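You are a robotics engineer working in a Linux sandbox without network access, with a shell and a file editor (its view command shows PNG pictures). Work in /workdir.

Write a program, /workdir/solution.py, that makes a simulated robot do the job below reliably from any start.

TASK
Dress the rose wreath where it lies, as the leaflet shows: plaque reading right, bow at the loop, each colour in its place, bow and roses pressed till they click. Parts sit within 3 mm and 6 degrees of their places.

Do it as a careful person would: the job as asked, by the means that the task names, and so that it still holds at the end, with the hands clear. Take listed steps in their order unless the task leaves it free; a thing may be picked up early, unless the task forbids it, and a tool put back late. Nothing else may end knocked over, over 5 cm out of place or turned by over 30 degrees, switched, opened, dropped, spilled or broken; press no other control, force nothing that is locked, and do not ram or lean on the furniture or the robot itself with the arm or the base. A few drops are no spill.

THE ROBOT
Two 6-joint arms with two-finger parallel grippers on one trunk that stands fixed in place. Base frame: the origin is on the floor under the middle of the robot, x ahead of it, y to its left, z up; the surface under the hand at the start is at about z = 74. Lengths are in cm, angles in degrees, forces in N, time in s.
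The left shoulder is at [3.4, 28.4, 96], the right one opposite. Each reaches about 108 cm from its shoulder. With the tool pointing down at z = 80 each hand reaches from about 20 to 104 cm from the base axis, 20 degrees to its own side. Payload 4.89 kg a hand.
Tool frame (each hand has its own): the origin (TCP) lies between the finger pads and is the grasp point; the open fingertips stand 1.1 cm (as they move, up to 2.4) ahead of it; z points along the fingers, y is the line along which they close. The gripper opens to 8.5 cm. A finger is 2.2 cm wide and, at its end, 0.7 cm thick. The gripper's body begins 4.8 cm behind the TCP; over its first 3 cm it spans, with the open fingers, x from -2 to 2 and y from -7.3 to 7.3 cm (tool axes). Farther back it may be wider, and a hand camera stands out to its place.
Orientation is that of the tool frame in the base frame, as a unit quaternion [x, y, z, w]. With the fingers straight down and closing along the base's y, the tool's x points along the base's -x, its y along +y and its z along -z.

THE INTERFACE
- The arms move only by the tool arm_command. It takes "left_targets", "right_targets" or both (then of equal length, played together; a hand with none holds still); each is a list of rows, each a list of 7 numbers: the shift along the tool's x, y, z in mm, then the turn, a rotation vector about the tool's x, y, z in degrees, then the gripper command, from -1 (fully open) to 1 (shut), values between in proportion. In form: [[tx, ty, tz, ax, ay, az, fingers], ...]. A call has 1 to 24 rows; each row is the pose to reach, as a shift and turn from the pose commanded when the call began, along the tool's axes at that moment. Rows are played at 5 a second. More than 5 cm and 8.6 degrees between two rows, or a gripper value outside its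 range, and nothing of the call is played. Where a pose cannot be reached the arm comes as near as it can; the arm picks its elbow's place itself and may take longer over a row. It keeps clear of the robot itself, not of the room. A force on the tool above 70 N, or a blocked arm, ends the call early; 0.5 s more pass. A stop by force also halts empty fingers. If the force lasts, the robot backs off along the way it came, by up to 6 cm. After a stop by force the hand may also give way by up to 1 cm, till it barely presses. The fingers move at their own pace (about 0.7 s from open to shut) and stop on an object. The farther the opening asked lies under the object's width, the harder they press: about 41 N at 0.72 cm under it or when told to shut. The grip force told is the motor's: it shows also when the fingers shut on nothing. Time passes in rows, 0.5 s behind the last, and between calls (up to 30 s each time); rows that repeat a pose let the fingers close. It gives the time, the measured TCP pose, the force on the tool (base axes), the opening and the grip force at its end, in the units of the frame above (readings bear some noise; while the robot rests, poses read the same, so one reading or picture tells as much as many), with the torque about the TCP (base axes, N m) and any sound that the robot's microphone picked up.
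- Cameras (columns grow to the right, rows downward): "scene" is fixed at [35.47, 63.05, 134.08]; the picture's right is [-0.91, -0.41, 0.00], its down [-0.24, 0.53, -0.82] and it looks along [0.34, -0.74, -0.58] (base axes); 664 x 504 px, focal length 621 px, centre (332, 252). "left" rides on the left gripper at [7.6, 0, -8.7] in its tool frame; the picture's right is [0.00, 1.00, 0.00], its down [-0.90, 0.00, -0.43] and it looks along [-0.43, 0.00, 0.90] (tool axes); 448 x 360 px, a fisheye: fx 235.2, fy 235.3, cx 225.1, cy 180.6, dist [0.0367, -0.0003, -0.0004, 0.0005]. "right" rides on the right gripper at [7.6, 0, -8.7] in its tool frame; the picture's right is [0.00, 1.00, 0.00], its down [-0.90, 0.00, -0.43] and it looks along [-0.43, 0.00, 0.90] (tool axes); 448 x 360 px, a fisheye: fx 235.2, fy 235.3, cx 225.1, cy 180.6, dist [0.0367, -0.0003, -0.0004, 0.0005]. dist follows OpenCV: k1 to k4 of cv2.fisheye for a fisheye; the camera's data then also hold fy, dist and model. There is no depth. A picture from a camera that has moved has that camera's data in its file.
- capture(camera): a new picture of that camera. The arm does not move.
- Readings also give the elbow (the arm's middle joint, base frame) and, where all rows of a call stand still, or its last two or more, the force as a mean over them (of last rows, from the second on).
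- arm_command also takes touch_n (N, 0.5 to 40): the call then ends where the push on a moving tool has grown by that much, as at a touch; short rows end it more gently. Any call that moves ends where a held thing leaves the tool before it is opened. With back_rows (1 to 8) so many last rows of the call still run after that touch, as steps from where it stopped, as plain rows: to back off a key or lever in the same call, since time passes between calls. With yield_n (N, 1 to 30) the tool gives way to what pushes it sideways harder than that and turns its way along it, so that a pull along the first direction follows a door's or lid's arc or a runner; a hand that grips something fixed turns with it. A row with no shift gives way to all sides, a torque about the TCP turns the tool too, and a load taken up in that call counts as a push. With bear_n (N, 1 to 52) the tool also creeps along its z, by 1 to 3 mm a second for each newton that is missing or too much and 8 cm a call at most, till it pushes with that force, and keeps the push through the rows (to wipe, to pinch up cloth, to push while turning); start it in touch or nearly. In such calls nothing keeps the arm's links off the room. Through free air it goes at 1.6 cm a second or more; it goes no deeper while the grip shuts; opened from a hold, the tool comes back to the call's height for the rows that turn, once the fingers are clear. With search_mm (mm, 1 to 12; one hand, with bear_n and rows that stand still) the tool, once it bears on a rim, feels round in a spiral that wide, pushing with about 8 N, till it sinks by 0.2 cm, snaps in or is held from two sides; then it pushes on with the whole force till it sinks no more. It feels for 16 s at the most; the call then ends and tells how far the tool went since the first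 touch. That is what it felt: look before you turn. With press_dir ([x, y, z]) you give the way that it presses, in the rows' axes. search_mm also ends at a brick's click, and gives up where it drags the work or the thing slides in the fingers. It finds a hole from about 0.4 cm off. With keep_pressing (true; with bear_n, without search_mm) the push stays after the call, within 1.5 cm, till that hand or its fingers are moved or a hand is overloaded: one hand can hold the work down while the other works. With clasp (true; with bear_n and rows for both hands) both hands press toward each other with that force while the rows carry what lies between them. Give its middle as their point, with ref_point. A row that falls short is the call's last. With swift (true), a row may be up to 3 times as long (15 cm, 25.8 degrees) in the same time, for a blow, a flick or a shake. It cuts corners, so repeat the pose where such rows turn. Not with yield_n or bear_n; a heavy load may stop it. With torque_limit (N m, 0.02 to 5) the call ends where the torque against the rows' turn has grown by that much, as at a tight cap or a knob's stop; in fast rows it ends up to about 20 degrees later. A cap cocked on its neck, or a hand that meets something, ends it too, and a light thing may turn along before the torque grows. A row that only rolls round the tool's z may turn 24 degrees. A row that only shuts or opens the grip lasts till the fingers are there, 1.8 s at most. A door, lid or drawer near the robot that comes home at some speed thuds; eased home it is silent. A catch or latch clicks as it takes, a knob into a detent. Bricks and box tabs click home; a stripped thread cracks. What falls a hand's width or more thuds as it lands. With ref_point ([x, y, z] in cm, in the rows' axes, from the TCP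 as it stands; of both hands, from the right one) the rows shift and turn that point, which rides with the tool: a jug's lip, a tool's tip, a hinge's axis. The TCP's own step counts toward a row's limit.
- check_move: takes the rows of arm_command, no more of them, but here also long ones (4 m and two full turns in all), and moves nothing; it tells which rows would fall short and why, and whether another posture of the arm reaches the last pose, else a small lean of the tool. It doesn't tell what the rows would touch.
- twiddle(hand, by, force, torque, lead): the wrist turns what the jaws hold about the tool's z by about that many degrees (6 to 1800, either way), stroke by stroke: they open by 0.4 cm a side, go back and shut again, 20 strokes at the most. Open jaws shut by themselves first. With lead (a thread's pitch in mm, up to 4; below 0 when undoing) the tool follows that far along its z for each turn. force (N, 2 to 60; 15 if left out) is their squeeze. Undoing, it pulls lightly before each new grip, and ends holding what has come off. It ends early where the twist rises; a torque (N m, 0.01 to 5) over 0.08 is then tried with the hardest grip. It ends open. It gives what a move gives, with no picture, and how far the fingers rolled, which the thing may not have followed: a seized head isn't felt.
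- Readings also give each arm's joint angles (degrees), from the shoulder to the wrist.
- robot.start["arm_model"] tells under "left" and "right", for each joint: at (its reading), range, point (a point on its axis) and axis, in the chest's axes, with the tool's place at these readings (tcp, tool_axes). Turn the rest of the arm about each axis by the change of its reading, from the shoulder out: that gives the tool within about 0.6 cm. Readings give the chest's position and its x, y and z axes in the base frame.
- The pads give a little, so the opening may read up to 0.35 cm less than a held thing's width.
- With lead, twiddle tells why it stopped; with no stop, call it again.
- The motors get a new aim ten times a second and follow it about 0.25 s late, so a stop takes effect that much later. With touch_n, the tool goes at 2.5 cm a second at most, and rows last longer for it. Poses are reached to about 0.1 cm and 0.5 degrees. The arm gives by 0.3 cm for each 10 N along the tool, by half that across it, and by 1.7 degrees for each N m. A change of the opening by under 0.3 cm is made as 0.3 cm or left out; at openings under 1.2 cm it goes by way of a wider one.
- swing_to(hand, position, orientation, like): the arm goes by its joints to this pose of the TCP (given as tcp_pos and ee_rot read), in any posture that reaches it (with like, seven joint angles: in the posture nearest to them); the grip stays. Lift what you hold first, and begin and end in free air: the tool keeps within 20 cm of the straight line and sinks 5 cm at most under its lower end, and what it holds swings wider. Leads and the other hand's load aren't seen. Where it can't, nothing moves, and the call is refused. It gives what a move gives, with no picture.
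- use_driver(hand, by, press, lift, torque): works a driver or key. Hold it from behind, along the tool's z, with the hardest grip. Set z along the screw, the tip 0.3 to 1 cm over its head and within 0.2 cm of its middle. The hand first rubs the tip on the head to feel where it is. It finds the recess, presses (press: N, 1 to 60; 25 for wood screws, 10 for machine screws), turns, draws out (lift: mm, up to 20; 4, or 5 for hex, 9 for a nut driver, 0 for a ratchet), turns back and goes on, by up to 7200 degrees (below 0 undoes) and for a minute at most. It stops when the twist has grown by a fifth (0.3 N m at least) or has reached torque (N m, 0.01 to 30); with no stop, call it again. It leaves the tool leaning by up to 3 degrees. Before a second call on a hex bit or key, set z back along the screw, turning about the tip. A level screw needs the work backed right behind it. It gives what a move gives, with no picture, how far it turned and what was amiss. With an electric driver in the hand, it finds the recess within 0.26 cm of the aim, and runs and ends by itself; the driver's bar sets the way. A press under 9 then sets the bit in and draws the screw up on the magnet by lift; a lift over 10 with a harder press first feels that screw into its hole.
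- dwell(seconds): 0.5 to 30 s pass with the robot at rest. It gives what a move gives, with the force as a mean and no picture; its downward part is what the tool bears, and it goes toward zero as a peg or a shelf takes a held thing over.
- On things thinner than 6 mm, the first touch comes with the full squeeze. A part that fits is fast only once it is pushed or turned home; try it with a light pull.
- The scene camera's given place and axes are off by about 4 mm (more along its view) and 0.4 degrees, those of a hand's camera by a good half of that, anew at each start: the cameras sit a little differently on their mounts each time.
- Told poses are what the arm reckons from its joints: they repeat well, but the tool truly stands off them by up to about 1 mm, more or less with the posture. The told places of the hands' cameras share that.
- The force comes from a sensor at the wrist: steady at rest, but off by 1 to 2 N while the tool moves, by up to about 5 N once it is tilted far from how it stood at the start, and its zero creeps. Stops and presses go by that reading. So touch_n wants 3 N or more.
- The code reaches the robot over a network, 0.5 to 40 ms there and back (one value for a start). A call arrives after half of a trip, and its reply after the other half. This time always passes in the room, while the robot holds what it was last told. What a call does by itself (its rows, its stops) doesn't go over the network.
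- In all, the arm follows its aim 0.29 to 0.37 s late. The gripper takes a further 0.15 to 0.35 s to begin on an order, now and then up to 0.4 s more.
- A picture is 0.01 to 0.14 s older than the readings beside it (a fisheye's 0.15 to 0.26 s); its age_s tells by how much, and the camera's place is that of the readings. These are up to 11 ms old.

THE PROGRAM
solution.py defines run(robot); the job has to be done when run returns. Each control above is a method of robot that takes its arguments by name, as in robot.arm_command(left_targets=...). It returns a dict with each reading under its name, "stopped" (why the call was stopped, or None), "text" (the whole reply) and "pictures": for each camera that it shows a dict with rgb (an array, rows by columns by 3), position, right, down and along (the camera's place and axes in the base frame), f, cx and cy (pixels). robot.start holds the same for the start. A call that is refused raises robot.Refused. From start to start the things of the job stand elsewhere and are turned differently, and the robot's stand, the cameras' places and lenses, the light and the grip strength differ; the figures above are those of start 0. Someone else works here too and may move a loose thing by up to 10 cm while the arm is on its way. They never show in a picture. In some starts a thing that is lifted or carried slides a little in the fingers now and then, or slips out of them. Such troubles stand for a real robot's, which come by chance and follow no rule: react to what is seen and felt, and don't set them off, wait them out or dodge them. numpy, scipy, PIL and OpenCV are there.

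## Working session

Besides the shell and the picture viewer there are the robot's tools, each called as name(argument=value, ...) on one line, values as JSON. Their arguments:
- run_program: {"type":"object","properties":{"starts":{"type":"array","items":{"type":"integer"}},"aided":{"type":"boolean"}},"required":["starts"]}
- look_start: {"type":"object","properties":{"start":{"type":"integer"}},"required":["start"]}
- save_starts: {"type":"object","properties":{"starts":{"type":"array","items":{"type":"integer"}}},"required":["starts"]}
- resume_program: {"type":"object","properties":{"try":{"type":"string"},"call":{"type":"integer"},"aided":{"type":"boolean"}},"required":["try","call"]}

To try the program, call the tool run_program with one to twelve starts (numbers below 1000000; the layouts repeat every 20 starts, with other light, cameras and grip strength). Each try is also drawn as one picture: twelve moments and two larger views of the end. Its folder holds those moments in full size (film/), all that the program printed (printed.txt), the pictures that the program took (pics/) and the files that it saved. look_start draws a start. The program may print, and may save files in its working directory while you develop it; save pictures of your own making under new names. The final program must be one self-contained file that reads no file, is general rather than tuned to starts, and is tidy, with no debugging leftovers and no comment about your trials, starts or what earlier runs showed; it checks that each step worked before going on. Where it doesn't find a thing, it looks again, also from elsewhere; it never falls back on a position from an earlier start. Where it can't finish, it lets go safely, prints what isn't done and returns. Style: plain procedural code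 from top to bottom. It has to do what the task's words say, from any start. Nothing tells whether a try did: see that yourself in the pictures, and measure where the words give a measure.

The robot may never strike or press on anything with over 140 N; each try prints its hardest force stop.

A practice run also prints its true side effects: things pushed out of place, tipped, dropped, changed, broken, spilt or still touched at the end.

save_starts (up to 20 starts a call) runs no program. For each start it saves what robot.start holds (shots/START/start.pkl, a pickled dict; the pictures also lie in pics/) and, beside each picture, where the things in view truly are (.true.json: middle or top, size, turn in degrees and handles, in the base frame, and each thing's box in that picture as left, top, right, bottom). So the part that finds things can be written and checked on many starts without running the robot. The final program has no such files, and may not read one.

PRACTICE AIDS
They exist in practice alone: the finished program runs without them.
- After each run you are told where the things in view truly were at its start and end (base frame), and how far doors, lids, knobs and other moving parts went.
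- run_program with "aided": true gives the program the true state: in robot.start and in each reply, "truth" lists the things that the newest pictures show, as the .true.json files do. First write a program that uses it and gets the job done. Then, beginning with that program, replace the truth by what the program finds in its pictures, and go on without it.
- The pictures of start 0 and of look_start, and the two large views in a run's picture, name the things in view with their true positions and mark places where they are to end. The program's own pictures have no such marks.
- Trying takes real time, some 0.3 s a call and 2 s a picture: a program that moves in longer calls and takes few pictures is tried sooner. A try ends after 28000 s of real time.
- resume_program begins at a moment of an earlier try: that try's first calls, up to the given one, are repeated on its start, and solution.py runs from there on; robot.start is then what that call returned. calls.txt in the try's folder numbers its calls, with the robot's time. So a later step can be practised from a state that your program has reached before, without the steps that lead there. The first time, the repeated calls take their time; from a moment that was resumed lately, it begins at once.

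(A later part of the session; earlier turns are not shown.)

```bash
cd /workdir/dev; ls; cat build.sh; cat motion.py
```

```text
base.py
build.sh
dbg.py
e1.py
e2.py
e3.py
e4.py
e5.py
e6.py
e7.py
job.py
lib.py
motion.py
old
parts.py
plan.py
seek.py
sheet.py
t1.py
t10.py
t11.py
t12.py
t13.py
t14.py
t15.py
t16.py
t17.py
t18.py
t19.py
t2.py
t20.py
t21.py
t3.py
t4.py
t5.py
t6.py
t7.py
t8.py
t9.py
vision.py
#!/bin/bash
cd /workdir/dev
cat motion.py vision.py parts.py seek.py plan.py job.py > ../solution.py
[ "$1" = dbg ] && cat dbg.py >> ../solution.py
python3 -m py_compile ../solution.py && wc -l ../solution.py
import itertools

import numpy as np
import cv2
from scipy.optimize import least_squares
from scipy.spatial.transform import Rotation as Rot

HANDS = ("left", "right")
SIDE = {"left": 1.0, "right": -1.0}
OTHER = {"left": "right", "right": "left"}
UP = np.array([0.0, 0.0, 1.0])
DOWN = np.diag([-1.0, 1.0, -1.0])
CAMERA_AT = np.array([7.6, 0.0, -8.7])
JOINTS = [0, 1, 3, 4, 5, 6]
MAX_CALLS = 1500

state = {}


class Trouble(Exception):
    """A step did not work out; the caller may try again."""


class GiveUp(Exception):
    """The job cannot be carried on."""


def unit(v):
    v = np.asarray(v, float)
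    return v / max(np.linalg.norm(v), 1e-9)


def turn(axis, degrees):
    return cv2.Rodrigues(unit(axis) * np.radians(degrees))[0]


def rotvec(R):
    return Rot.from_matrix(R).as_rotvec(degrees=True)


def angle(a, b):
    return np.degrees(np.arccos(np.clip(unit(a) @ unit(b), -1, 1)))


def swing(a, b):
    """The smallest rotation that takes direction a to direction b."""
    axis = np.cross(unit(a), unit(b))
    return turn(axis, angle(a, b)) if np.linalg.norm(axis) > 1e-7 else np.eye(3)


def tip_ahead(opening):
    """How far the fingertips stand ahead of the TCP at this opening."""
    return 2.4 - 5.715 + np.sqrt(5.715 ** 2 - (opening / 2 - 0.6) ** 2)


def pose(hand):
    now = state["now"]
    return np.array(now[hand + "_tcp_pos"]), Rot.from_quat(now[hand + "_ee_rot"]).as_matrix()


def joints(hand):
    return np.array(state["now"][hand + "_joint angles"])[JOINTS]


def forward(hand, q):
    """Tool place and axes, joint axes and joint points for these joint angles."""
    model = state["arms"][hand]
    R, t, axes, points = state["chest_axes"], state["chest"], [], []
    for j, a in zip(JOINTS, q):
        axis, point = np.array(model["axis"][j]), np.array(model["point"][j])
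        axes.append(R @ axis)
        points.append(R @ point + t)
        step = turn(axis, a - model["at"][j])
        R, t = R @ step, t + R @ (point - step @ point)
    return R @ model["tcp"] + t, R @ np.array(model["tool_axes"]).T, np.array(axes), np.array(points)


def inverse(hand, p, R, q=None):
    """Joint angles for a pose, in the arm's usual posture; None where there are none."""
    q = np.array(state["rest"][hand] if q is None else q, float)
    for _ in range(40):
        p0, R0, axes, points = forward(hand, q)
        error = np.r_[(p - p0) / 20, cv2.Rodrigues(R @ R0.T)[0].ravel()]
        if np.abs(error).max() < 2e-3:
            q[5] = (q[5] + 180) % 360 - 180
            return q
        J = np.vstack([np.cross(axes, p0 - points).T / 20, axes.T])
        step = np.linalg.solve(J.T @ J + 1e-3 * np.eye(6), J.T @ error)
        q += np.degrees(step * min(1.0, 0.5 / np.abs(step).max()))
    return None


def call(control, **arguments):
    state["calls"] += 1
    if state["calls"] > MAX_CALLS:
        raise GiveUp("too many attempts")
    reply = getattr(state["robot"], control)(**arguments)
    state["heard"] += str(reply.get("heard", ""))
    if "left_tcp_pos" in reply:
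        state["now"] = reply
    return reply


def row(hand, shift=(0, 0, 0), spin=(0, 0, 0)):
    fingers = np.clip(1 - state["opening"][hand] / 4.25, -1, 1)
    return [float(v) for v in (*(10 * np.asarray(shift, float)), *spin, fingers)]


def route(hand, goal):
    """A function of 0..1 that gives the poses on the way to a goal, and its length and turn.
    The wrist rolls the way that keeps it within its range."""
    (p0, R0), (p1, R1) = pose(hand), goal
    lean = rotvec(swing(R0[:, 2], R1[:, 2]))
    leaned = Rot.from_rotvec(lean, degrees=True).as_matrix() @ R0
    roll = rotvec(leaned.T @ R1)[2]
    q = inverse(hand, p1, R1, joints(hand)) if abs(roll) > 15 else None
    if q is not None:
        _, R, axes, _ = forward(hand, q)
        needed = (q[5] - joints(hand)[5]) * np.sign(axes[5] @ R[:, 2])
        roll += 360 * np.round((needed - roll) / 360)

    def at(s):
        return p0 + s * (p1 - p0), Rot.from_rotvec(s * lean, degrees=True).as_matrix() @ R0 @ turn(UP, s * roll)
    return at, np.linalg.norm(p1 - p0), np.hypot(np.linalg.norm(lean), roll)


def move(goals, opening=None, step=4.5, settle=1, **options):
    """Moves one or both hands along straight lines to their goals (place, axes)."""
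    state["opening"].update(opening or {})
    routes = {hand: route(hand, goal) for hand, goal in goals.items()}
    count = max(int(np.ceil(max(length / step, spin / 7.8, 1))) for _, length, spin in routes.values())
    for first in range(0, count, 20):
        last = min(count, first + 20)
        rows = {}
        for hand, (at, _, _) in routes.items():
            p0, R0 = at(first / count)
            stops = [at(i / count) for i in range(first + 1, last + 1)] + [at(1.0)] * (settle if last == count else 0)
            rows[hand + "_targets"] = [row(hand, R0.T @ (p - p0), rotvec(R0.T @ R)) for p, R in stops]
        reply = call("arm_command", **rows, **options)
        if reply["stopped"]:
            return reply
    return reply


def miss(goals):
    """How far the hands are from their goals, in cm; ten degrees count as one."""
    return max(max(np.linalg.norm(p - pose(hand)[0]), np.linalg.norm(rotvec(pose(hand)[1].T @ R)) / 10)
               for hand, (p, R) in goals.items())


def go(goals, opening=None, step=4.5, settle=1, within=0.6):
    """A move through free air, corrected once if need be, and checked for having arrived."""
    reply = move(goals, opening, step, settle)
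    if not reply["stopped"] and within < miss(goals) < 2.5:
        reply = move(goals, None, step, settle)
    if reply["stopped"] or miss(goals) > max(within, 1.0):
        raise Trouble(f"a hand did not get to its goal ({reply['stopped'] or 'out of reach'})")


def set_opening(hand, opening):
    state["opening"][hand] = opening
    return call("arm_command", **{hand + "_targets": [row(hand)]})


def begin(robot):
    start = robot.start
    state.update(robot=robot, now=start, calls=0, heard="", arms=start["arm_model"],
                 chest=np.array(start["chest position"]), chest_axes=np.array(start["chest axes"]).T,
                 opening={hand: min(8.5, start[hand + "_opening"]) for hand in HANDS})
    state.update(ring={}, done=[], loose=[], tried=[], load={hand: None for hand in HANDS},
                 fix={hand: np.zeros(6) for hand in HANDS}, cast={hand: np.zeros(2) for hand in HANDS})
    state.update(rest={hand: joints(hand) for hand in HANDS}, home={hand: pose(hand) for hand in HANDS})
```

```bash
cd /workdir/dev; cat job.py
```

```text
# ---------------------------------------------------------------- getting about and looking

RING_TOP = 76.2
SIGHT = np.array([-0.4307, 0, 0.9025])


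def picture(hand):
    raw = call("capture", camera=hand)["pictures"][hand]
    pic = corrected(dict(raw, cast=state["cast"][hand]), state["fix"][hand])
    pic["free"] = unhidden(pic, pose(hand), state["now"][hand + "_opening"], state["load"][hand])
    return pic


def travel(hand, goal, opening=None, settle=1):
    """Takes a hand to a goal in free air: straight where that way is clear, else higher up and nearer the robot."""
    points, around, step = hand_points(max(state["opening"][hand], opening or 0)), solids(hand), 4.5
    if state["load"][hand]:
        points, opening, step = np.concatenate([points, part_points(*state["load"][hand])]), None, 2.5
    at, _, _ = route(hand, goal)
    if min(room(hand, p + points @ R.T, around, 0.6) for p, R in map(at, np.linspace(0.05, 0.95, 16))) < 0.3:
        for p, R in (pose(hand), goal):
            go({hand: (p + [-5, 0, 5], R)}, step=step, within=3)
    go({hand: goal}, None if opening is None else {hand: opening}, step, settle)


def within_reach(hand, p, R):
    """The pose, drawn towards the shoulder as far as the arm and the leaflet need."""
    points = hand_points(8.5)
    for _ in range(20):
        if strain(hand, p, R) < np.inf and room(hand, p + points @ R.T, np.array(FIXTURE)) > 1:
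            break
        p = p + 1.5 * unit([30 - p[0], state["ring"][hand][1] + 30 * SIDE[hand] - p[1], 0])
    return p, R


def stand_aside(hand):
    goal = state["ring"][hand][:3] + [-20, 36 * SIDE[hand], 18], DOWN
    if miss({hand: goal}) > 1:
        travel(hand, goal, 1.5)


def look_round(hand, target, distance, zenith):
    """Pictures of a place from three sides, at this angle from overhead."""
    stand_aside(OTHER[hand])
    pics, azimuths = [], (-70, 0, 70) if pose(hand)[1][1, 0] > 0 else (70, 0, -70)
    for azimuth in azimuths:
        R = turn(UP, azimuth) @ turn([0, 1, 0], 25.5 - zenith) @ DOWN
        travel(hand, within_reach(hand, target - R @ (distance * SIGHT + CAMERA_AT), R), 8.5, settle=3)
        pics.append(picture(hand))
    return pics


def find_ring(pics):
    """Finds the ring, feels how high it lies, and learns from its holes how each hand's camera sits on its mount."""
    middle = rough_ring(pics, RING_TOP)
    for x in (60, 75, 48):
        if middle is None:
            go({hand: (np.array([x, 18 * SIDE[hand], 108]), DOWN) for hand in HANDS}, settle=2)
            middle = rough_ring([picture(hand) for hand in HANDS], RING_TOP)
    if middle is None:
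        raise GiveUp("the ring is not found")
    state["ring"] = {hand: np.r_[middle, 0] for hand in HANDS}
    for hand in HANDS:
        for distance in (20, 24, 17):
            pics = look_round(hand, middle, distance, 40)
            ring, _, error = fit_ring(pics, match_ring(pics, middle))
            if error < 1.0:
                break
        else:
            raise GiveUp("the ring's holes are not found")
        ring[2] += np.clip(press_top(hand, ring[:3], [3]), -0.5, 0.5)
        state["ring"][hand], fix, _ = fit_ring(pics, ring)
        state["fix"][hand], middle = fix, ring[:3]
        state["cast"][hand] = colour_cast([corrected(pic["raw"], fix) for pic in pics], ring)


def note_parts(pics, middle, half):
    """Brings the list of loose parts up to date within a square round a place."""
    ring = state["ring"]["left"]
    state["loose"] = [(kind, p) for kind, p in state["loose"] if np.abs(p - middle)[:2].max() > half - 2]
    for kind, p in sorted(spot_parts(pics, np.r_[middle[:2], ring[2]], half), key=lambda part: part[0] == "wood"):
        known = [(SLOTS[slot][0], on_ring(ring, SLOTS[slot][1])) for slot in state["done"]] + state["loose"]
        x, y, _ = local = (p - ring[:3]) @ turn(UP, ring[3])
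        if kind == "wood":
            known_one = any(other in ("plaque", "wood") for other, _ in known) or gaps(local[None], np.array(FIXTURE[2:6])).min() < 0.5
        else:
            known_one = any(other == kind and np.linalg.norm((p - q)[:2]) < 1.4 * PARTS[kind]["radius"] for other, q in known)
        on_table = TABLE_FRONT < x < LEAFLET_FOOT + 0.5 and abs(y) < 62
        if on_table and not known_one and np.abs(p - middle)[:2].max() < half - 1:
            state["loose"].append((kind, p))


def find_parts(kind):
    """Looks over the board and, as long as no loose part of this kind shows, over the table round it."""
    middle, pics = state["ring"]["left"][:3], []
    for spots in (((2, 23), (-18, 20)), ((-8, 15), (-30, 16)), ((-22, 42), (2, 42))):
        for x, y in spots:
            go({hand: within_reach(hand, middle + [x + 7.6, y * SIDE[hand], 19], DOWN) for hand in HANDS},
               {hand: 8.5 for hand in HANDS}, settle=2, within=3)
            pics += [picture(hand) for hand in HANDS]
        state["loose"] = []
        note_parts(pics, middle, 42 if len(pics) < 12 else 62)
        if loose_ones(kind):
            return True
    return False


def study(hand, kind, guess):
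    """The place and axes of the part of this kind that lies near the guess. It leaves the list of loose parts."""
    pics = look_round(hand, np.r_[guess[:2], state["ring"][hand][2] - 0.5], 17, 40)
    note_parts(pics, guess, 10)
    away = [np.linalg.norm((p - guess)[:2]) if other == kind else np.inf for other, p in state["loose"]]
    if min(away, default=np.inf) > 3:
        raise Trouble("the part is not where it was")
    (p, R), quality = fit_part(pics, kind, state["loose"].pop(int(np.argmin(away)))[1])
    if quality < 0.65:
        raise Trouble("the part is not made out")
    part, tilt = PARTS[kind], angle(R[:, 2], UP)
    if part["round"]:
        axes = turn(UP, np.degrees(np.arctan2(R[1, 2], R[0, 2]))) @ turn([0, 1, 0], tilt) if tilt > 18 else np.eye(3)
    else:
        axes = R if 6 < tilt < 174 else swing(R[:, 2], np.sign(R[2, 2]) * UP) @ R
    return p + part["middle"] * (R[:, 2] - axes[:, 2]), axes


def is_there(pic, kind, place):
    """Whether the picture shows the part at this place, as far as the place can be seen."""
    view = window(pic, place[0] + PARTS[kind]["middle"] * place[1][:, 2], PARTS[kind]["radius"] + 1.3, 0.06)
    prepare([view], kind)
    alike, visible = likeness(view, kind, place)
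    return alike > 0.55 or visible < 0.2


def seated(hand, slot):
    ring = state["ring"][hand]
    return on_ring(ring, SLOTS[slot][1]), turn(UP, ring[3])


def twist(hand, slot, place):
    """By how many degrees a part at this place is turned from how it should sit in the slot."""
    return 0 if PARTS[SLOTS[slot][0]]["round"] else rotvec(place[1] @ seated(hand, slot)[1].T)[2]


def is_in(hand, slot, place):
    """Whether a part at this place stands in the slot's holes."""
    off = place[0] - seated(hand, slot)[0]
    return (np.linalg.norm(off[:2]) < 0.45 and off[2] < 0.65 and angle(place[1][:, 2], UP) < 15
            and (SLOTS[slot][0] != "plaque" or abs(twist(hand, slot, place)) < 8))


# ---------------------------------------------------------------- handling

HOPS = [(0, 0, 0)] + list(circle(0.17, 0, 6))


def feel_down(hand, goal, step):
    """Lowers the hand to its goal or to the first touch, and tells how far above the goal it is."""
    move({hand: goal}, step=step, settle=0 if step < 0.2 else 2, touch_n=3 if step < 0.2 else 4)
    return pose(hand)[0][2] - goal[0][2]


def press(hand, force):
    """Presses straight down and eases off again."""
    down = [float(v) for v in -pose(hand)[1][2]]
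    for push, rows in ((force, 5), (1, 3)):
        call("arm_command", **{hand + "_targets": [row(hand)] * rows}, bear_n=push, press_dir=down)


def rise(hand, height):
    p, R = pose(hand)
    go({hand: (p + height * UP, R)}, step=1.5, settle=0, within=3)


def press_top(hand, top, forces):
    """Presses on a top with the shut fingers, harder till it clicks, and tells how much higher it is than thought."""
    p, R = top + tip_ahead(0) * UP, swing(pose(hand)[1][:, 2], -UP) @ pose(hand)[1]
    if strain(hand, p, R) > 0.5:
        R = turn([0, 1, 0], -12) @ DOWN
        p = top - tip_ahead(0) * R[:, 2] + 0.2 * UP
    travel(hand, (p + 2.5 * UP, R), 0.0, settle=4)
    short = feel_down(hand, (p - 0.4 * UP, R), 0.18) - 0.4
    for force in forces:
        if short < 0.9 and "snap" not in state["heard"]:
            press(hand, force)
            short = pose(hand)[0][2] - p[2]
    rise(hand, 4)
    return short


def holds(hand):
    return state["load"][hand] is not None and state["now"][hand + "_opening"] > state["opening"][hand] + 0.08


def let_go(hand, back=0.0):
    """Opens the fingers a little and draws them away, first along their own line if so asked, then upwards."""
    set_opening(hand, min(8.5, state["now"][hand + "_opening"] + 1.1))
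    state["load"][hand] = None
    if back:
        p, R = pose(hand)
        go({hand: (p - back * R[:, 2], R)}, step=1.0, settle=0, within=3)
    rise(hand, 5 - back)


def take(hand, kind, place, grip, goal, held):
    """Closes the fingers on a part, and notes how it sits in them."""
    p, R = goal
    state["tried"].append(goal)
    travel(hand, (p + 4.5 * UP, R), grip["gape"], settle=3)
    if not is_there(picture(hand), kind, place):
        raise Trouble("the part has moved")
    if feel_down(hand, goal, 0.3) > 0.5:
        raise Trouble("something is in the fingers' way")
    if state["now"]["stopped"]:
        rise(hand, 0.2)
    off = R.T @ (p - pose(hand)[0])
    for opening in grip["steps"]:
        if set_opening(hand, opening)[hand + "_grip_force"] > 8:
            break
    state["load"][hand] = kind, (held[0] + off * [1, 0, 1], held[1])
    if not holds(hand):
        raise Trouble("the fingers closed on nothing")
    if abs(state["now"][hand + "_opening"] - grip["width"]) > 0.6:
        raise Trouble("the part sits wrongly in the fingers")


def free_spot(spots, enough):
    """The first of the spots that is far enough from the loose parts, else the freest."""
    return max(spots, key=lambda spot: min([enough] + [np.linalg.norm((p - spot)[:2]) for _, p in state["loose"]]))


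def inspect(hand):
    """Shows the held part's pegs to the other hand's camera from several sides, over bare table, and notes how it sits."""
    kind, held = state["load"][hand]
    ring, viewer, shots = state["ring"][hand], OTHER[hand], []
    behind = free_spot([np.array([ring[0] + x, y + 10 * SIDE[hand], ring[2]]) for y in (0, -5, 5) for x in (-25, -29, -22)], 7)
    spot, sight = behind + [0, -10 * SIDE[hand], 5], turn([1, 0, 0], 55 * SIDE[hand]) @ DOWN
    tips = held[0] - PARTS[kind]["peg_length"] * held[1][:, 2]
    try:
        for roll in (-130, -30, 120)[::1 if pose(hand)[1][1, 0] < 0 else -1] + (40, -80):
            R = turn([1, 0, 0], -35 * SIDE[hand]) @ DOWN @ turn(UP, roll)
            askew = np.clip(90 - angle(R @ held[1][:, 2], sight[:, 2]), -12, 12)
            R = turn([1, 0, 0], -askew * SIDE[hand]) @ R
            if shots:
                go({hand: (spot - R @ tips, R)}, settle=3)
            else:
                travel(hand, (spot - R @ tips, R), settle=0)
                travel(viewer, (spot - sight @ (12.5 * UP + CAMERA_AT), sight), settle=3)
            shots.append((picture(viewer), pose(hand)))
            found = fit_held(kind, held, shots) if len(shots) > 2 else None
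            if found:
                state["load"][hand] = kind, found
                return
        raise Trouble("the held part's pegs are not made out")
    finally:
        stand_aside(viewer)


def ring_now(hand, slot):
    """The ring's place as its open holes show it just now, those near the slot counting most; None if none shows."""
    pic, ring, sights = picture(hand), state["ring"][hand], []
    for hole in HOLES:
        if all(np.linalg.norm(hole - SLOTS[done][1]) > 2.5 for done in state["done"]):
            uv = hole_pixel(pic, on_ring(ring, hole), 0.7)
            if uv is not None and sample(cv2.erode(pic["free"], np.ones((9, 9))), uv[None, None])[0, 0] > 0.5:
                sights.append((hole, uv, 0.4 + 0.25 * np.linalg.norm(hole - SLOTS[slot][1])))

    def misfit(x):
        return np.r_[np.ravel([(project(pic, on_ring(ring + x, hole)) - uv) / spread for hole, uv, spread in sights]),
                     x / [1, 1, 0.001, 0.7]]
    return ring + least_squares(misfit, np.zeros(4), loss="soft_l1").x if sights else None


def insert(hand, slot, grip, hops):
    """Sets the held part's pegs into their holes and presses it home; where they stand on the wood, it hops round.
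    Tells whether they went in."""
    kind, held = state["load"][hand]
    _, goal = plan_seat(hand, slot, held, grip)
    if goal is None:
        raise Trouble("the part cannot be brought to its place as it is held")
    (p, R), was, length = goal, state["ring"][hand], PARTS[kind]["peg_length"]
    for back in ((0, 0, -6.5), (-3, 0, -8), (2, 2, -9)):
        travel(hand, (p + R @ back, R), settle=3)
        now = ring_now(hand, slot)
        if now is not None:
            spin = turn(UP, now[3] - was[3])
            p, R = now[:3] + spin @ (p - was[:3]), spin @ R
            break
    for hop in hops:
        above = {hand: (p + hop + (length + 0.45) * UP, R)}
        go(above, step=2, settle=3)
        if miss(above) > 0.05:
            go(above, settle=2)
        if not holds(hand):
            raise Trouble("the part has slipped out")
        feel_down(hand, (p + hop, R), 0.12)
        press(hand, 8)
        if "snap" in state["heard"] or pose(hand)[0][2] - p[2] < 0.5 * length:
            return True
    rise(hand, 4)
    return False


def straighten(hand, slot):
    """The bow can turn on its one peg: looks at it, and turns it square if it is not."""
    home = seated(hand, slot)
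    for _ in range(3):
        place = study(hand, "bow", home[0])
        if not is_in(hand, slot, place):
            raise Trouble("the bow is not in its place")
        if abs(twist(hand, slot, place)) < 2.5:
            return
        place = home[0], turn(UP, twist(hand, slot, place)) @ home[1]
        _, plan = plan_grasp(hand, "bow", place, slot)
        if plan is None:
            break
        take(hand, "bow", place, *plan)
        go({hand: tool_pose(home, plan[2])}, settle=3)
        press(hand, 8)
        let_go(hand)
    raise Trouble("the bow does not sit square")


def secure(hand, slot):
    """Presses a part that stands in its holes till it clicks, unless it has, and checks that it sits right."""
    kind = SLOTS[slot][0]
    if "snap" not in state["heard"]:
        top = seated(hand, slot)[0] + PARTS[kind]["top"] * UP
        if abs(press_top(hand, top, [6] if kind == "plaque" else [10, 17])) > 0.35:
            raise Trouble("the part is not down in its place")
    if kind == "bow":
        straighten(hand, slot)
    elif not is_there(picture(hand), kind, seated(hand, slot)):
        raise Trouble("the part is not seen in its place")
    state["done"].append(slot)


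def lay_down(hand):
    """Lays the held part on the bare table, no more tilted than it lies by itself, and with room all round."""
    kind, held = state["load"][hand]
    ring, around, options = state["ring"][hand], solids(hand), []
    points, load = hand_points(state["opening"][hand], min(8.5, state["opening"][hand] + 1.5)), part_points(kind, held)
    spot = free_spot([np.array([ring[0] - 24, ring[1] / 2 + y * SIDE[hand], ring[2] - 2.2]) for y in (10, 18, 2, 26, -6)], 9)
    for lean, yaw in itertools.product(range(-63, 64, 7), range(0, 360, 15)):
        R = turn([1, 0, 0], lean) @ turn(UP, yaw) @ DOWN
        up = R @ held[1][:, 2]
        bottom = (load @ R.T)[:, 2].min()
        fall = max(0, 0.3 + bottom - (points @ R.T)[:, 2].min())
        p = np.r_[(spot - R @ held[0])[:2], spot[2] + fall - bottom]
        if room(hand, p + points @ R.T, around) > 0.5:
            options.append(((lean / 60) ** 2 + max(0, angle(up, UP) - PARTS[kind]["lies_at"]) / 10 + abs(up[0]) + fall, p, R))
    options = [(cost + strain(hand, p, R), p, R) for cost, p, R in sorted(options, key=lambda option: option[0])[:30]]
    if not options:
        raise Trouble("there is no room to lay the part down")
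    _, p, R = min(options, key=lambda option: option[0])
    travel(hand, (p + 4 * UP, R))
    feel_down(hand, (p - 0.2 * UP, R), 0.3)
    let_go(hand, 2.5)
    state["loose"].append(("plaque" if kind == "wood" else kind, spot + 1.5 * UP))


def dress(slots):
    """Brings one loose part to one of these slots or, if it lies awkwardly, to where it can be taken better."""
    slot, i, hands = assign(slots)
    kind, guess = state["loose"][i]
    state["heard"] = ""
    for hand in hands:
        place = study(hand, kind, guess)
        for other in slots:
            if is_in(hand, other, place):
                return secure(hand, other)
        cost, plan = plan_grasp(hand, kind, place, slot)
        direct = cost < (4 if guess[0] < state["ring"][hand][0] - 20 else 2.3)
        if not direct:
            _, plan = plan_grasp(hand, kind, place)
        if plan:
            break
    else:
        raise Trouble("the part cannot be gripped where it lies")
    take(hand, kind, place, *plan)
    rise(hand, 4)
    if not direct:
        return lay_down(hand)
    for hops in (HOPS[:1], HOPS, HOPS):
        inspect(hand)
        if insert(hand, slot, plan[0], hops):
            let_go(hand)
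            return secure(hand, slot)
    raise Trouble("the peg does not find its hole")


def free_hands():
    """After a mishap: gets both hands clear and puts down what is still held."""
    for hand in HANDS:
        if not holds(hand):
            state["load"][hand] = None
        if pose(hand)[0][2] < state["ring"][hand][2] + 5:
            if not holds(hand):
                set_opening(hand, min(8.5, max(state["now"][hand + "_opening"], state["opening"][hand] + 1)))
            rise(hand, 5)
    for hand in HANDS:
        if holds(hand):
            stand_aside(OTHER[hand])
            lay_down(hand)


def fill(kind):
    """Fills all the slots of one kind, looking afresh after each mishap."""
    for _ in range(12):
        slots = [slot for slot, (other, _) in enumerate(SLOTS) if other == kind and slot not in state["done"]]
        try:
            free_hands()
            if not slots or not (loose_ones(kind) or find_parts(kind)):
                return
            dress(slots)
        except Trouble as trouble:
            print(f"{kind}: {trouble}; looking again")
            state["loose"] = [part for i, part in enumerate(state["loose"]) if i not in loose_ones(kind)]


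def look_over():
    """Looks the wreath over, and strikes from the list of what is done all that no longer sits right."""
    hand = "left" if state["ring"]["left"][1] > 0 else "right"
    free_hands()
    pics = look_round(hand, on_ring(state["ring"][hand], [2, 0, 0]), 21, 28)
    for slot in list(state["done"]):
        kind, home = SLOTS[slot][0], seated(hand, slot)
        right = sum(is_there(pic, kind, home) for pic in pics) > 1
        if right and kind == "bow":
            right = abs(twist(hand, slot, fit_part(pics, kind, home[0])[0])) < 4
        if not right:
            state["done"].remove(slot)


def withdraw():
    """Lays down what is still held, if need be just where it is, and takes both hands back to where they began."""
    state["calls"] = 0
    for hand in HANDS:
        try:
            free_hands()
        except Trouble:
            if holds(hand):
                p, R = pose(hand)
                feel_down(hand, (np.r_[p[:2], state["ring"][hand][2] - 1], R), 0.4)
                let_go(hand)
    for hand in HANDS:
        stand_aside(hand)
    go(state["home"], within=3)


def run(robot):
    begin(robot)
    try:
        find_ring([corrected(pic, np.zeros(6)) for pic in robot.start["pictures"].values()])
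        for _ in range(3):
            if len(state["done"]) < len(SLOTS):
                for kind in ("plaque", "bow", "pink", "yellow", "purple"):
                    fill(kind)
                look_over()
    except (GiveUp, Trouble, robot.Refused) as reason:
        print("stopped:", reason)
    try:
        if state["ring"]:
            withdraw()
    except (GiveUp, Trouble, robot.Refused) as reason:
        print("the hands are not back:", reason)
    missing = [kind for slot, (kind, _) in enumerate(SLOTS) if slot not in state["done"]]
    print("not done: " + ", ".join(missing) if missing else "the wreath is dressed")
```

```bash
cd /workdir/dev; cat plan.py; cat dbg.py
```

```text
# ---------------------------------------------------------------- planning
# A solid is (x, y, half length, half width, rounding, top), in the ring's frame.

FIXTURE = [(0, 0, 500, 500, 0, -2.2),                                   # table
           (3, 0, 15, 35, 0, -1.4),                                     # board
           (-3, 18, 5, 4.5, 0, -0.1), (-3, -18, 5, 4.5, 0, -0.1),       # rose holders
           (10, 18, 1.4, 1.4, 0, -0.1), (10, -18, 1.0, 1.6, 0, -0.3),   # rests of bow and plaque
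           (0, 0, 0, 0, 9.5, 0), (10.7, 0, 0, 0, 1.7, 0)]               # ring and loop
LEAFLET_FOOT, TABLE_FRONT = 19.5, -39.5
ARM_ROOM = 58.5                                                         # to either side of the ring, short of the wall
# The leaflet's steps in their order: each part and its place on the ring.
SLOTS = [("plaque", np.zeros(3)), ("bow", HOLES[0])] + [
    (colour, HOLES[k]) for colour, ks in (("pink", (1, 4, 7)), ("yellow", (2, 5, 8)), ("purple", (3, 6))) for k in ks]
# Ways to grip: the sides from which the fingers close (0 is along the part's y), the point and the width that they
# close on, how wide they open, the steps in which they shut, how far their tips should pass the point, how far they
# may be shifted off it, how far the part may hang askew between them, and the heights on the part that the tips must
# keep between. Petals break if the fingers shut on them in one go.
ANY_SIDE = range(0, 360, 15)
GRIP = dict(sides=(0, 180), shift=0, skew=0, cost=0, between=(-9, 9))
PEG_GRIP = dict(GRIP, point=(0, 0, -0.65), width=0.5, gape=2.2, steps=[0.0], bite=0.3, shift=0.7, cost=0.3, between=(-9, -0.1))
ROSE_GRIPS = [dict(GRIP, sides=ANY_SIDE, point=(0, 0, 0.95), width=3.35, gape=4.9, steps=[3.8, 3.5, 3.2, 2.9], bite=0.6),
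              dict(PEG_GRIP, sides=ANY_SIDE)]
GRIPS = {"pink": ROSE_GRIPS, "yellow": ROSE_GRIPS, "purple": ROSE_GRIPS,
         "bow": [dict(GRIP, point=(0, 0, 0.68), width=5.2, gape=6.6, steps=[5.5, 4.9], bite=0.45, shift=0.6),
                 dict(GRIP, sides=(90, 270), point=(0, 0, 0.62), width=1.3, gape=3.0, steps=[0.85], bite=0.45, cost=0.2, between=(0.1, 9)),
                 PEG_GRIP],
         "plaque": [dict(GRIP, sides=(90, 270), point=(0, 0, 0.3), width=3.55, gape=5.0, steps=[3.15], bite=0.3, shift=2.2, skew=25),
                    dict(GRIP, point=(0, 0, 0.3), width=7.85, gape=8.5, steps=[7.45], bite=0.3, shift=0.6, cost=0.6)],
         "wood": [dict(PEG_GRIP, point=(0, y, -0.65)) for y in PLAQUE["pegs"]]}
HAND_BOXES = [PALM, ((-4, 4), (-4, 4), (-25, -9)), ((6.3, 9.8), (-1.4, 1.4), (-12, -8)), ((-6, -3), (-1.5, 1.5), (-12.5, -8))]


def hand_points(*openings):
    """Points all over the gripper, in the tool's frame."""
    def fill(sides, spacing):
        return box(*[np.linspace(a, b, int(abs(b - a) / spacing) + 2) for a, b in sides])
    return np.concatenate([fill(sides, 2.5) for sides in HAND_BOXES]
                          + [fill(sides, 0.75 if i % 3 < 2 else 2) for w in openings for i, sides in enumerate(finger_boxes(w))])


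def solids(hand):
    """The fixture, the parts that are in place and those that lie about."""
    ring, found = state["ring"][hand], list(FIXTURE)
    for slot in state["done"]:
        kind, (x, y, _) = SLOTS[slot]
        found += {"plaque": [(x, y, 0.65, 2.8, 1.15, 0.6)],
                  "bow": [(x, y, 0.95, 2.6, 0, 1.2), (x - 1.7, y, 1.5, 2.15, 0, 0.05)]}.get(kind, [(x, y, 0, 0, 1.8, 1.8)])
    for kind, p in state["loose"]:
        x, y, _ = (p - ring[:3]) @ turn(UP, ring[3])
        found.append((x, y, 0, 0, PARTS[kind]["radius"], 1.9))
    return np.array(found)


def gaps(points, around):
    """The sideways gap between each point (in the ring's frame) and each solid."""
    outside = np.abs(points[:, None, :2] - around[:, :2]) - around[:, 2:4]
    return np.linalg.norm(np.maximum(outside, 0), axis=-1) + np.minimum(outside.max(-1), 0) - around[:, 4]


def room(hand, points, around, above=0.15):
    """The least sideways gap between the points and all that they are not above."""
    ring = state["ring"][hand]
    points = (points - ring[:3]) @ turn(UP, ring[3])
    leaflet = np.min(LEAFLET_FOOT + 0.5 * (points[:, 2] + 2.2) - points[:, 0]) - 0.5
    points = points[points[:, 2] < around[:, 5].max() + above]
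    return gaps(points, around)[points[:, 2:] < around[:, 5] + above].min(initial=leaflet)


def strain(hand, p, R):
    """What a pose costs the arm: nothing in the middle of its range, infinity beyond it."""
    q = inverse(hand, p, R)
    limits = np.array(state["arms"][hand]["range"])[JOINTS]
    if q is None or q[2] < 14 or (q < limits[:, 0] + 6).any() or (q > limits[:, 1] - 6).any():
        return np.inf
    if np.abs(forward(hand, q)[3][2:, 1] - state["ring"][hand][1]).max() > ARM_ROOM:
        return np.inf
    return max(0, 32 - q[2]) / 30 + 0.3 * (q[5] / 180) ** 2


def tool_pose(place, held):
    """The tool's pose that puts a held part at this place."""
    R = place[1] @ held[1].T
    return place[0] - R @ held[0], R


def plan_seat(hand, slot, held, grip):
    """The best pose of the tool with the held part in its slot, as (cost, pose)."""
    kind, hole = SLOTS[slot]
    ring, around = state["ring"][hand], solids(hand)
    points = hand_points(grip["width"], min(8.5, grip["width"] + 1))
    best = (np.inf, None)
    for yaw in range(0, 360, 15) if PARTS[kind]["round"] else [0]:
        p, R = tool_pose((on_ring(ring, hole), turn(UP, ring[3] + yaw)), held)
        world = p + points @ R.T
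        short = max(0, ring[2] + 0.25 - world[:, 2].min())
        gap = room(hand, world + short * UP, around)
        cost = 2 * max(0, 0.9 - gap)
        if gap > 0.1 and cost < best[0]:
            best = min(best, (cost + strain(hand, p, R), (p, R)), key=lambda option: option[0])
    return best


def grasps(kind, place, direct):
    """Ways to take the part where it lies, the cheapest first: (cost, grip, the part in the tool's frame).
    Direct ones hold it so that it can go straight into its slot; others so that it can be laid down face up."""
    options = []
    for grip in GRIPS[kind]:
        tilts = range(-40, 41, 5) if direct else range(-180, 180, 5)
        skews = {0} if direct else {0, grip["skew"], -grip["skew"]}
        for side, tilt, skew in itertools.product(grip["sides"], tilts, skews):
            axes = turn(UP, side) @ turn([0, 1, 0], tilt) @ DOWN @ turn([1, 0, 0], skew)
            lean = angle(place[1] @ axes[:, 2], -UP)
            if lean > 48 or (grip["between"][0] > 0 and abs(tilt) > 45):
                continue
            cost = grip["cost"] + (lean / 35) ** 2 + abs(skew) / 40
            cost += (tilt / 32) ** 2 if direct else max(0, abs(tilt) - 60 - PARTS[kind]["lies_at"]) / 8
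            for bite, shift in itertools.product((0.6, 0.45, 0.3, 0.15), set(grip["shift"] * np.linspace(-1, 1, 5))):
                tip = grip["point"] + axes @ [shift, 0, bite + abs(skew) / 45]
                low, high = tip[2] + 1.1 * abs(axes[2, 0]) * np.array([-1, 1])
                if bite <= grip["bite"] and low > max(grip["between"][0], -0.15 if direct else -9) and high < grip["between"][1]:
                    options.append((cost + 2 * (1 - bite / grip["bite"]) ** 2 + 0.3 * (shift / max(grip["shift"], 0.1)) ** 2,
                                    grip, (axes.T @ (tip_ahead(grip["width"]) * axes[:, 2] - tip), axes.T)))
    return sorted(options, key=lambda option: option[0])


def plan_grasp(hand, kind, place, slot=None):
    """The best grasp within the arm's reach, for this slot or else for laying the part down: (cost, (grip, pose, held)).
    Grasps that have been tried in vain count as worse."""
    around, best, weighed = solids(hand), (np.inf, None), 0
    points = {grip["width"]: hand_points(grip["width"], grip["gape"]) for grip in GRIPS[kind]}
    for cost, grip, held in grasps(kind, place, slot is not None):
        if cost > best[0] - 0.05 or weighed > 150:
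            break
        p, R = tool_pose(place, held)
        gap = room(hand, p + points[grip["width"]] @ R.T, around)
        cost += 2 * max(0, 0.7 - gap) if gap > 0.1 else np.inf
        cost += 0.5 * sum(np.linalg.norm(p - q) < 1.5 and np.linalg.norm(rotvec(R.T @ S)) < 25 for q, S in state["tried"])
        if cost < best[0] - 0.05:
            cost += strain(hand, p, R)
            weighed += 1
        if cost < best[0] - 0.05:
            cost += 0 if slot is None else plan_seat(hand, slot, held, grip)[0]
            best = min(best, (cost, (grip, (p, R), held)), key=lambda option: option[0])
    return best


def loose_ones(kind):
    return [i for i, (other, _) in enumerate(state["loose"]) if other == kind or (kind, other) == ("plaque", "wood")]


def assign(slots):
    """Pairs open slots with loose parts of their kind so that the arms have to stretch least.
    Gives the pair to begin with, as (slot, the part's index in the list of loose ones, hands in order of merit)."""
    def stretch(hand, slot, i):
        places = (on_ring(state["ring"][hand], SLOTS[slot][1]), state["loose"][i][1])
        return sum((np.linalg.norm(p[:2] - [3.4, 40 * SIDE[hand]]) / 80) ** 6 for p in places)
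    parts = loose_ones(SLOTS[slots[0]][0])[:len(slots)]
    pairs = min((list(zip(order, parts)) for order in itertools.permutations(slots)),
                key=lambda pairs: sum(min(stretch(hand, *pair) for hand in HANDS) for pair in pairs))
    slot, i = min(pairs, key=lambda pair: np.linalg.norm(state["loose"][pair[1]][1] - state["ring"]["left"][:3]))
    return slot, i, sorted(HANDS, key=lambda hand: stretch(hand, slot, i))


import time, pickle, sys
np.set_printoptions(precision=2, suppress=True, linewidth=200)
T0 = time.time(); LIMIT = 3000
LOG = open('log.txt', 'w', buffering=1)
def log(*a): print(f"{time.time()-T0:.0f}s/{state['now']['clock']:.0f}/#{state['calls']}", *a, file=LOG)
def truth(kind, p):
    T = [t for t in state.get('truth') or [] if kind.replace('wood', 'plaque') in t['name']]
    return min(T, key=lambda t: np.linalg.norm(np.array(t['centre']) - p)) if T else None
def centre(kind, place): return place[0] + place[1] @ {'bow': [-1.1, 0, .12], 'plaque': [0, 0, -.1], 'wood': [0, 0, -.1]}.get(kind, [0, 0, .4])
def versus(kind, place):
    c = centre(kind, place); t = truth(kind, c); R = place[1]
    yaw = '' if PARTS[kind]['round'] else f" yaw {np.degrees(np.arctan2(-R[1,1],-R[0,1])):.0f}/{t and t['yaw']}"
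    return f"{c} err {c-t['centre'] if t else ''} tilt {angle(R[:,2],UP):.0f}/{t and t['tilt']}{yaw}"
def wrap(name, after):
    f = globals()[name]
    def g(*a, **k):
        try: r = f(*a, **k)
        except Trouble as e:
            log(name, 'TROUBLE', e); raise
        after(r, *a, **k); return r
    globals()[name] = g
_call = call
def call(control, **a):
    if time.time() - T0 > LIMIT: raise SystemExit('watchdog')
    r = _call(control, **a)
    if r.get('truth'): state['truth'] = r['truth']
    for k in r:
        if 'out of reach' in k: log('!!', k[:5], r[k])
    if r.get('heard'): log('heard', r['heard'])
    if r.get('stopped') and 'as was asked' not in r['stopped']: log('STOPPED', r['stopped'][:150])
    return r
def dump(name, obj): pickle.dump(obj, open(f"{state['calls']:04d}_{name}.pkl", 'wb'))
def slim(pics): return [{k: v for k, v in p.items() if k != 'raw'} | {'free': p['free'].astype(np.uint8)} for p in pics]
wrap('find_ring', lambda r, p: log('ring', *state['ring'].values(), *state['fix'].values()))
_np = note_parts
def note_parts(pics, middle, half):
    if half > 20 and state['calls'] > 50: dump('over', dict(pics=slim(pics), ring=state['ring'], done=state['done'], truth=state.get('truth')))
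    _np(pics, middle, half)
wrap('find_parts', lambda r, k: log('parts', [(k[:2], (p - state['ring']['left'][:3])[:2].round().astype(int).tolist()) for k, p in state['loose']]))
wrap('fit_part', lambda r, pics, kind, g: (log('fit', kind, versus(kind, r[0]), 'q %.2f' % r[1]), dump('part', dict(pics=slim(pics), kind=kind, guess=g, place=r[0], truth=truth(kind, g)))))
def _pg(r, hand, kind, place, slot=None):
    direct = slot is not None
    if r[1]:
        grip, (p, R), held = r[1]; gc = held[0] + held[1] @ np.array(grip['point'])
        log('plan', hand, slot, 'direct' if direct else 'RELAY', f"c{r[0]:.1f} w{grip['width']} lean {angle(R[:,2],-UP):.0f}+{angle(held[1][:,2],-UP):.0f} bite {tip_ahead(grip['width'])-gc[2]:.2f} shift {gc[0]:.1f}")
    else: log('plan', hand, slot, direct, 'NONE')
wrap('plan_grasp', _pg)
wrap('take', lambda r, h, *a: log('took', state['now'][h + '_opening'], state['now'][h + '_grip_force'], 'cmd', round(state['opening'][h], 2)))
_fh = fit_held
def fit_held(kind, held, shots):
    dump('held', dict(kind=kind, held=held, shots=[(slim([p])[0], q) for p, q in shots]))
    return _fh(kind, held, shots)
def _held(r, kind, held, shots):
    p, R = shots[-1][1]
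    if r is None: return log('held NONE', len(shots))
    log('held', state['fit'].x, 'res %.1f' % np.abs(state['fit'].fun[:-9]).max(), versus(kind, (p + R @ r[0], R @ r[1])))
wrap('fit_held', _held)
wrap('ring_now', lambda r, h, s: log('ring_now', None if r is None else r - state['ring'][h]))
def _fd(r, h, g, step):
    if r > .15 or step < .2: log('feel %.2f' % r, (pose(h)[0] - g[0])[:2])
wrap('feel_down', _fd)
wrap('press', lambda r, h, f: log('pressed', f, 'z %.2f' % pose(h)[0][2], state['now'][h + '_opening'], state['now'][h + '_grip_force']))
wrap('insert', lambda r, *a: None)
wrap('press_top', lambda r, *a: log('top %.2f' % r))
wrap('look_over', lambda r: log('LOOKED OVER', state['done']))
wrap('free_hands', lambda r: None)
wrap('lay_down', lambda r, *a: log('laid down'))
wrap('dress', lambda r, *a: log('== done', state['done']))
```

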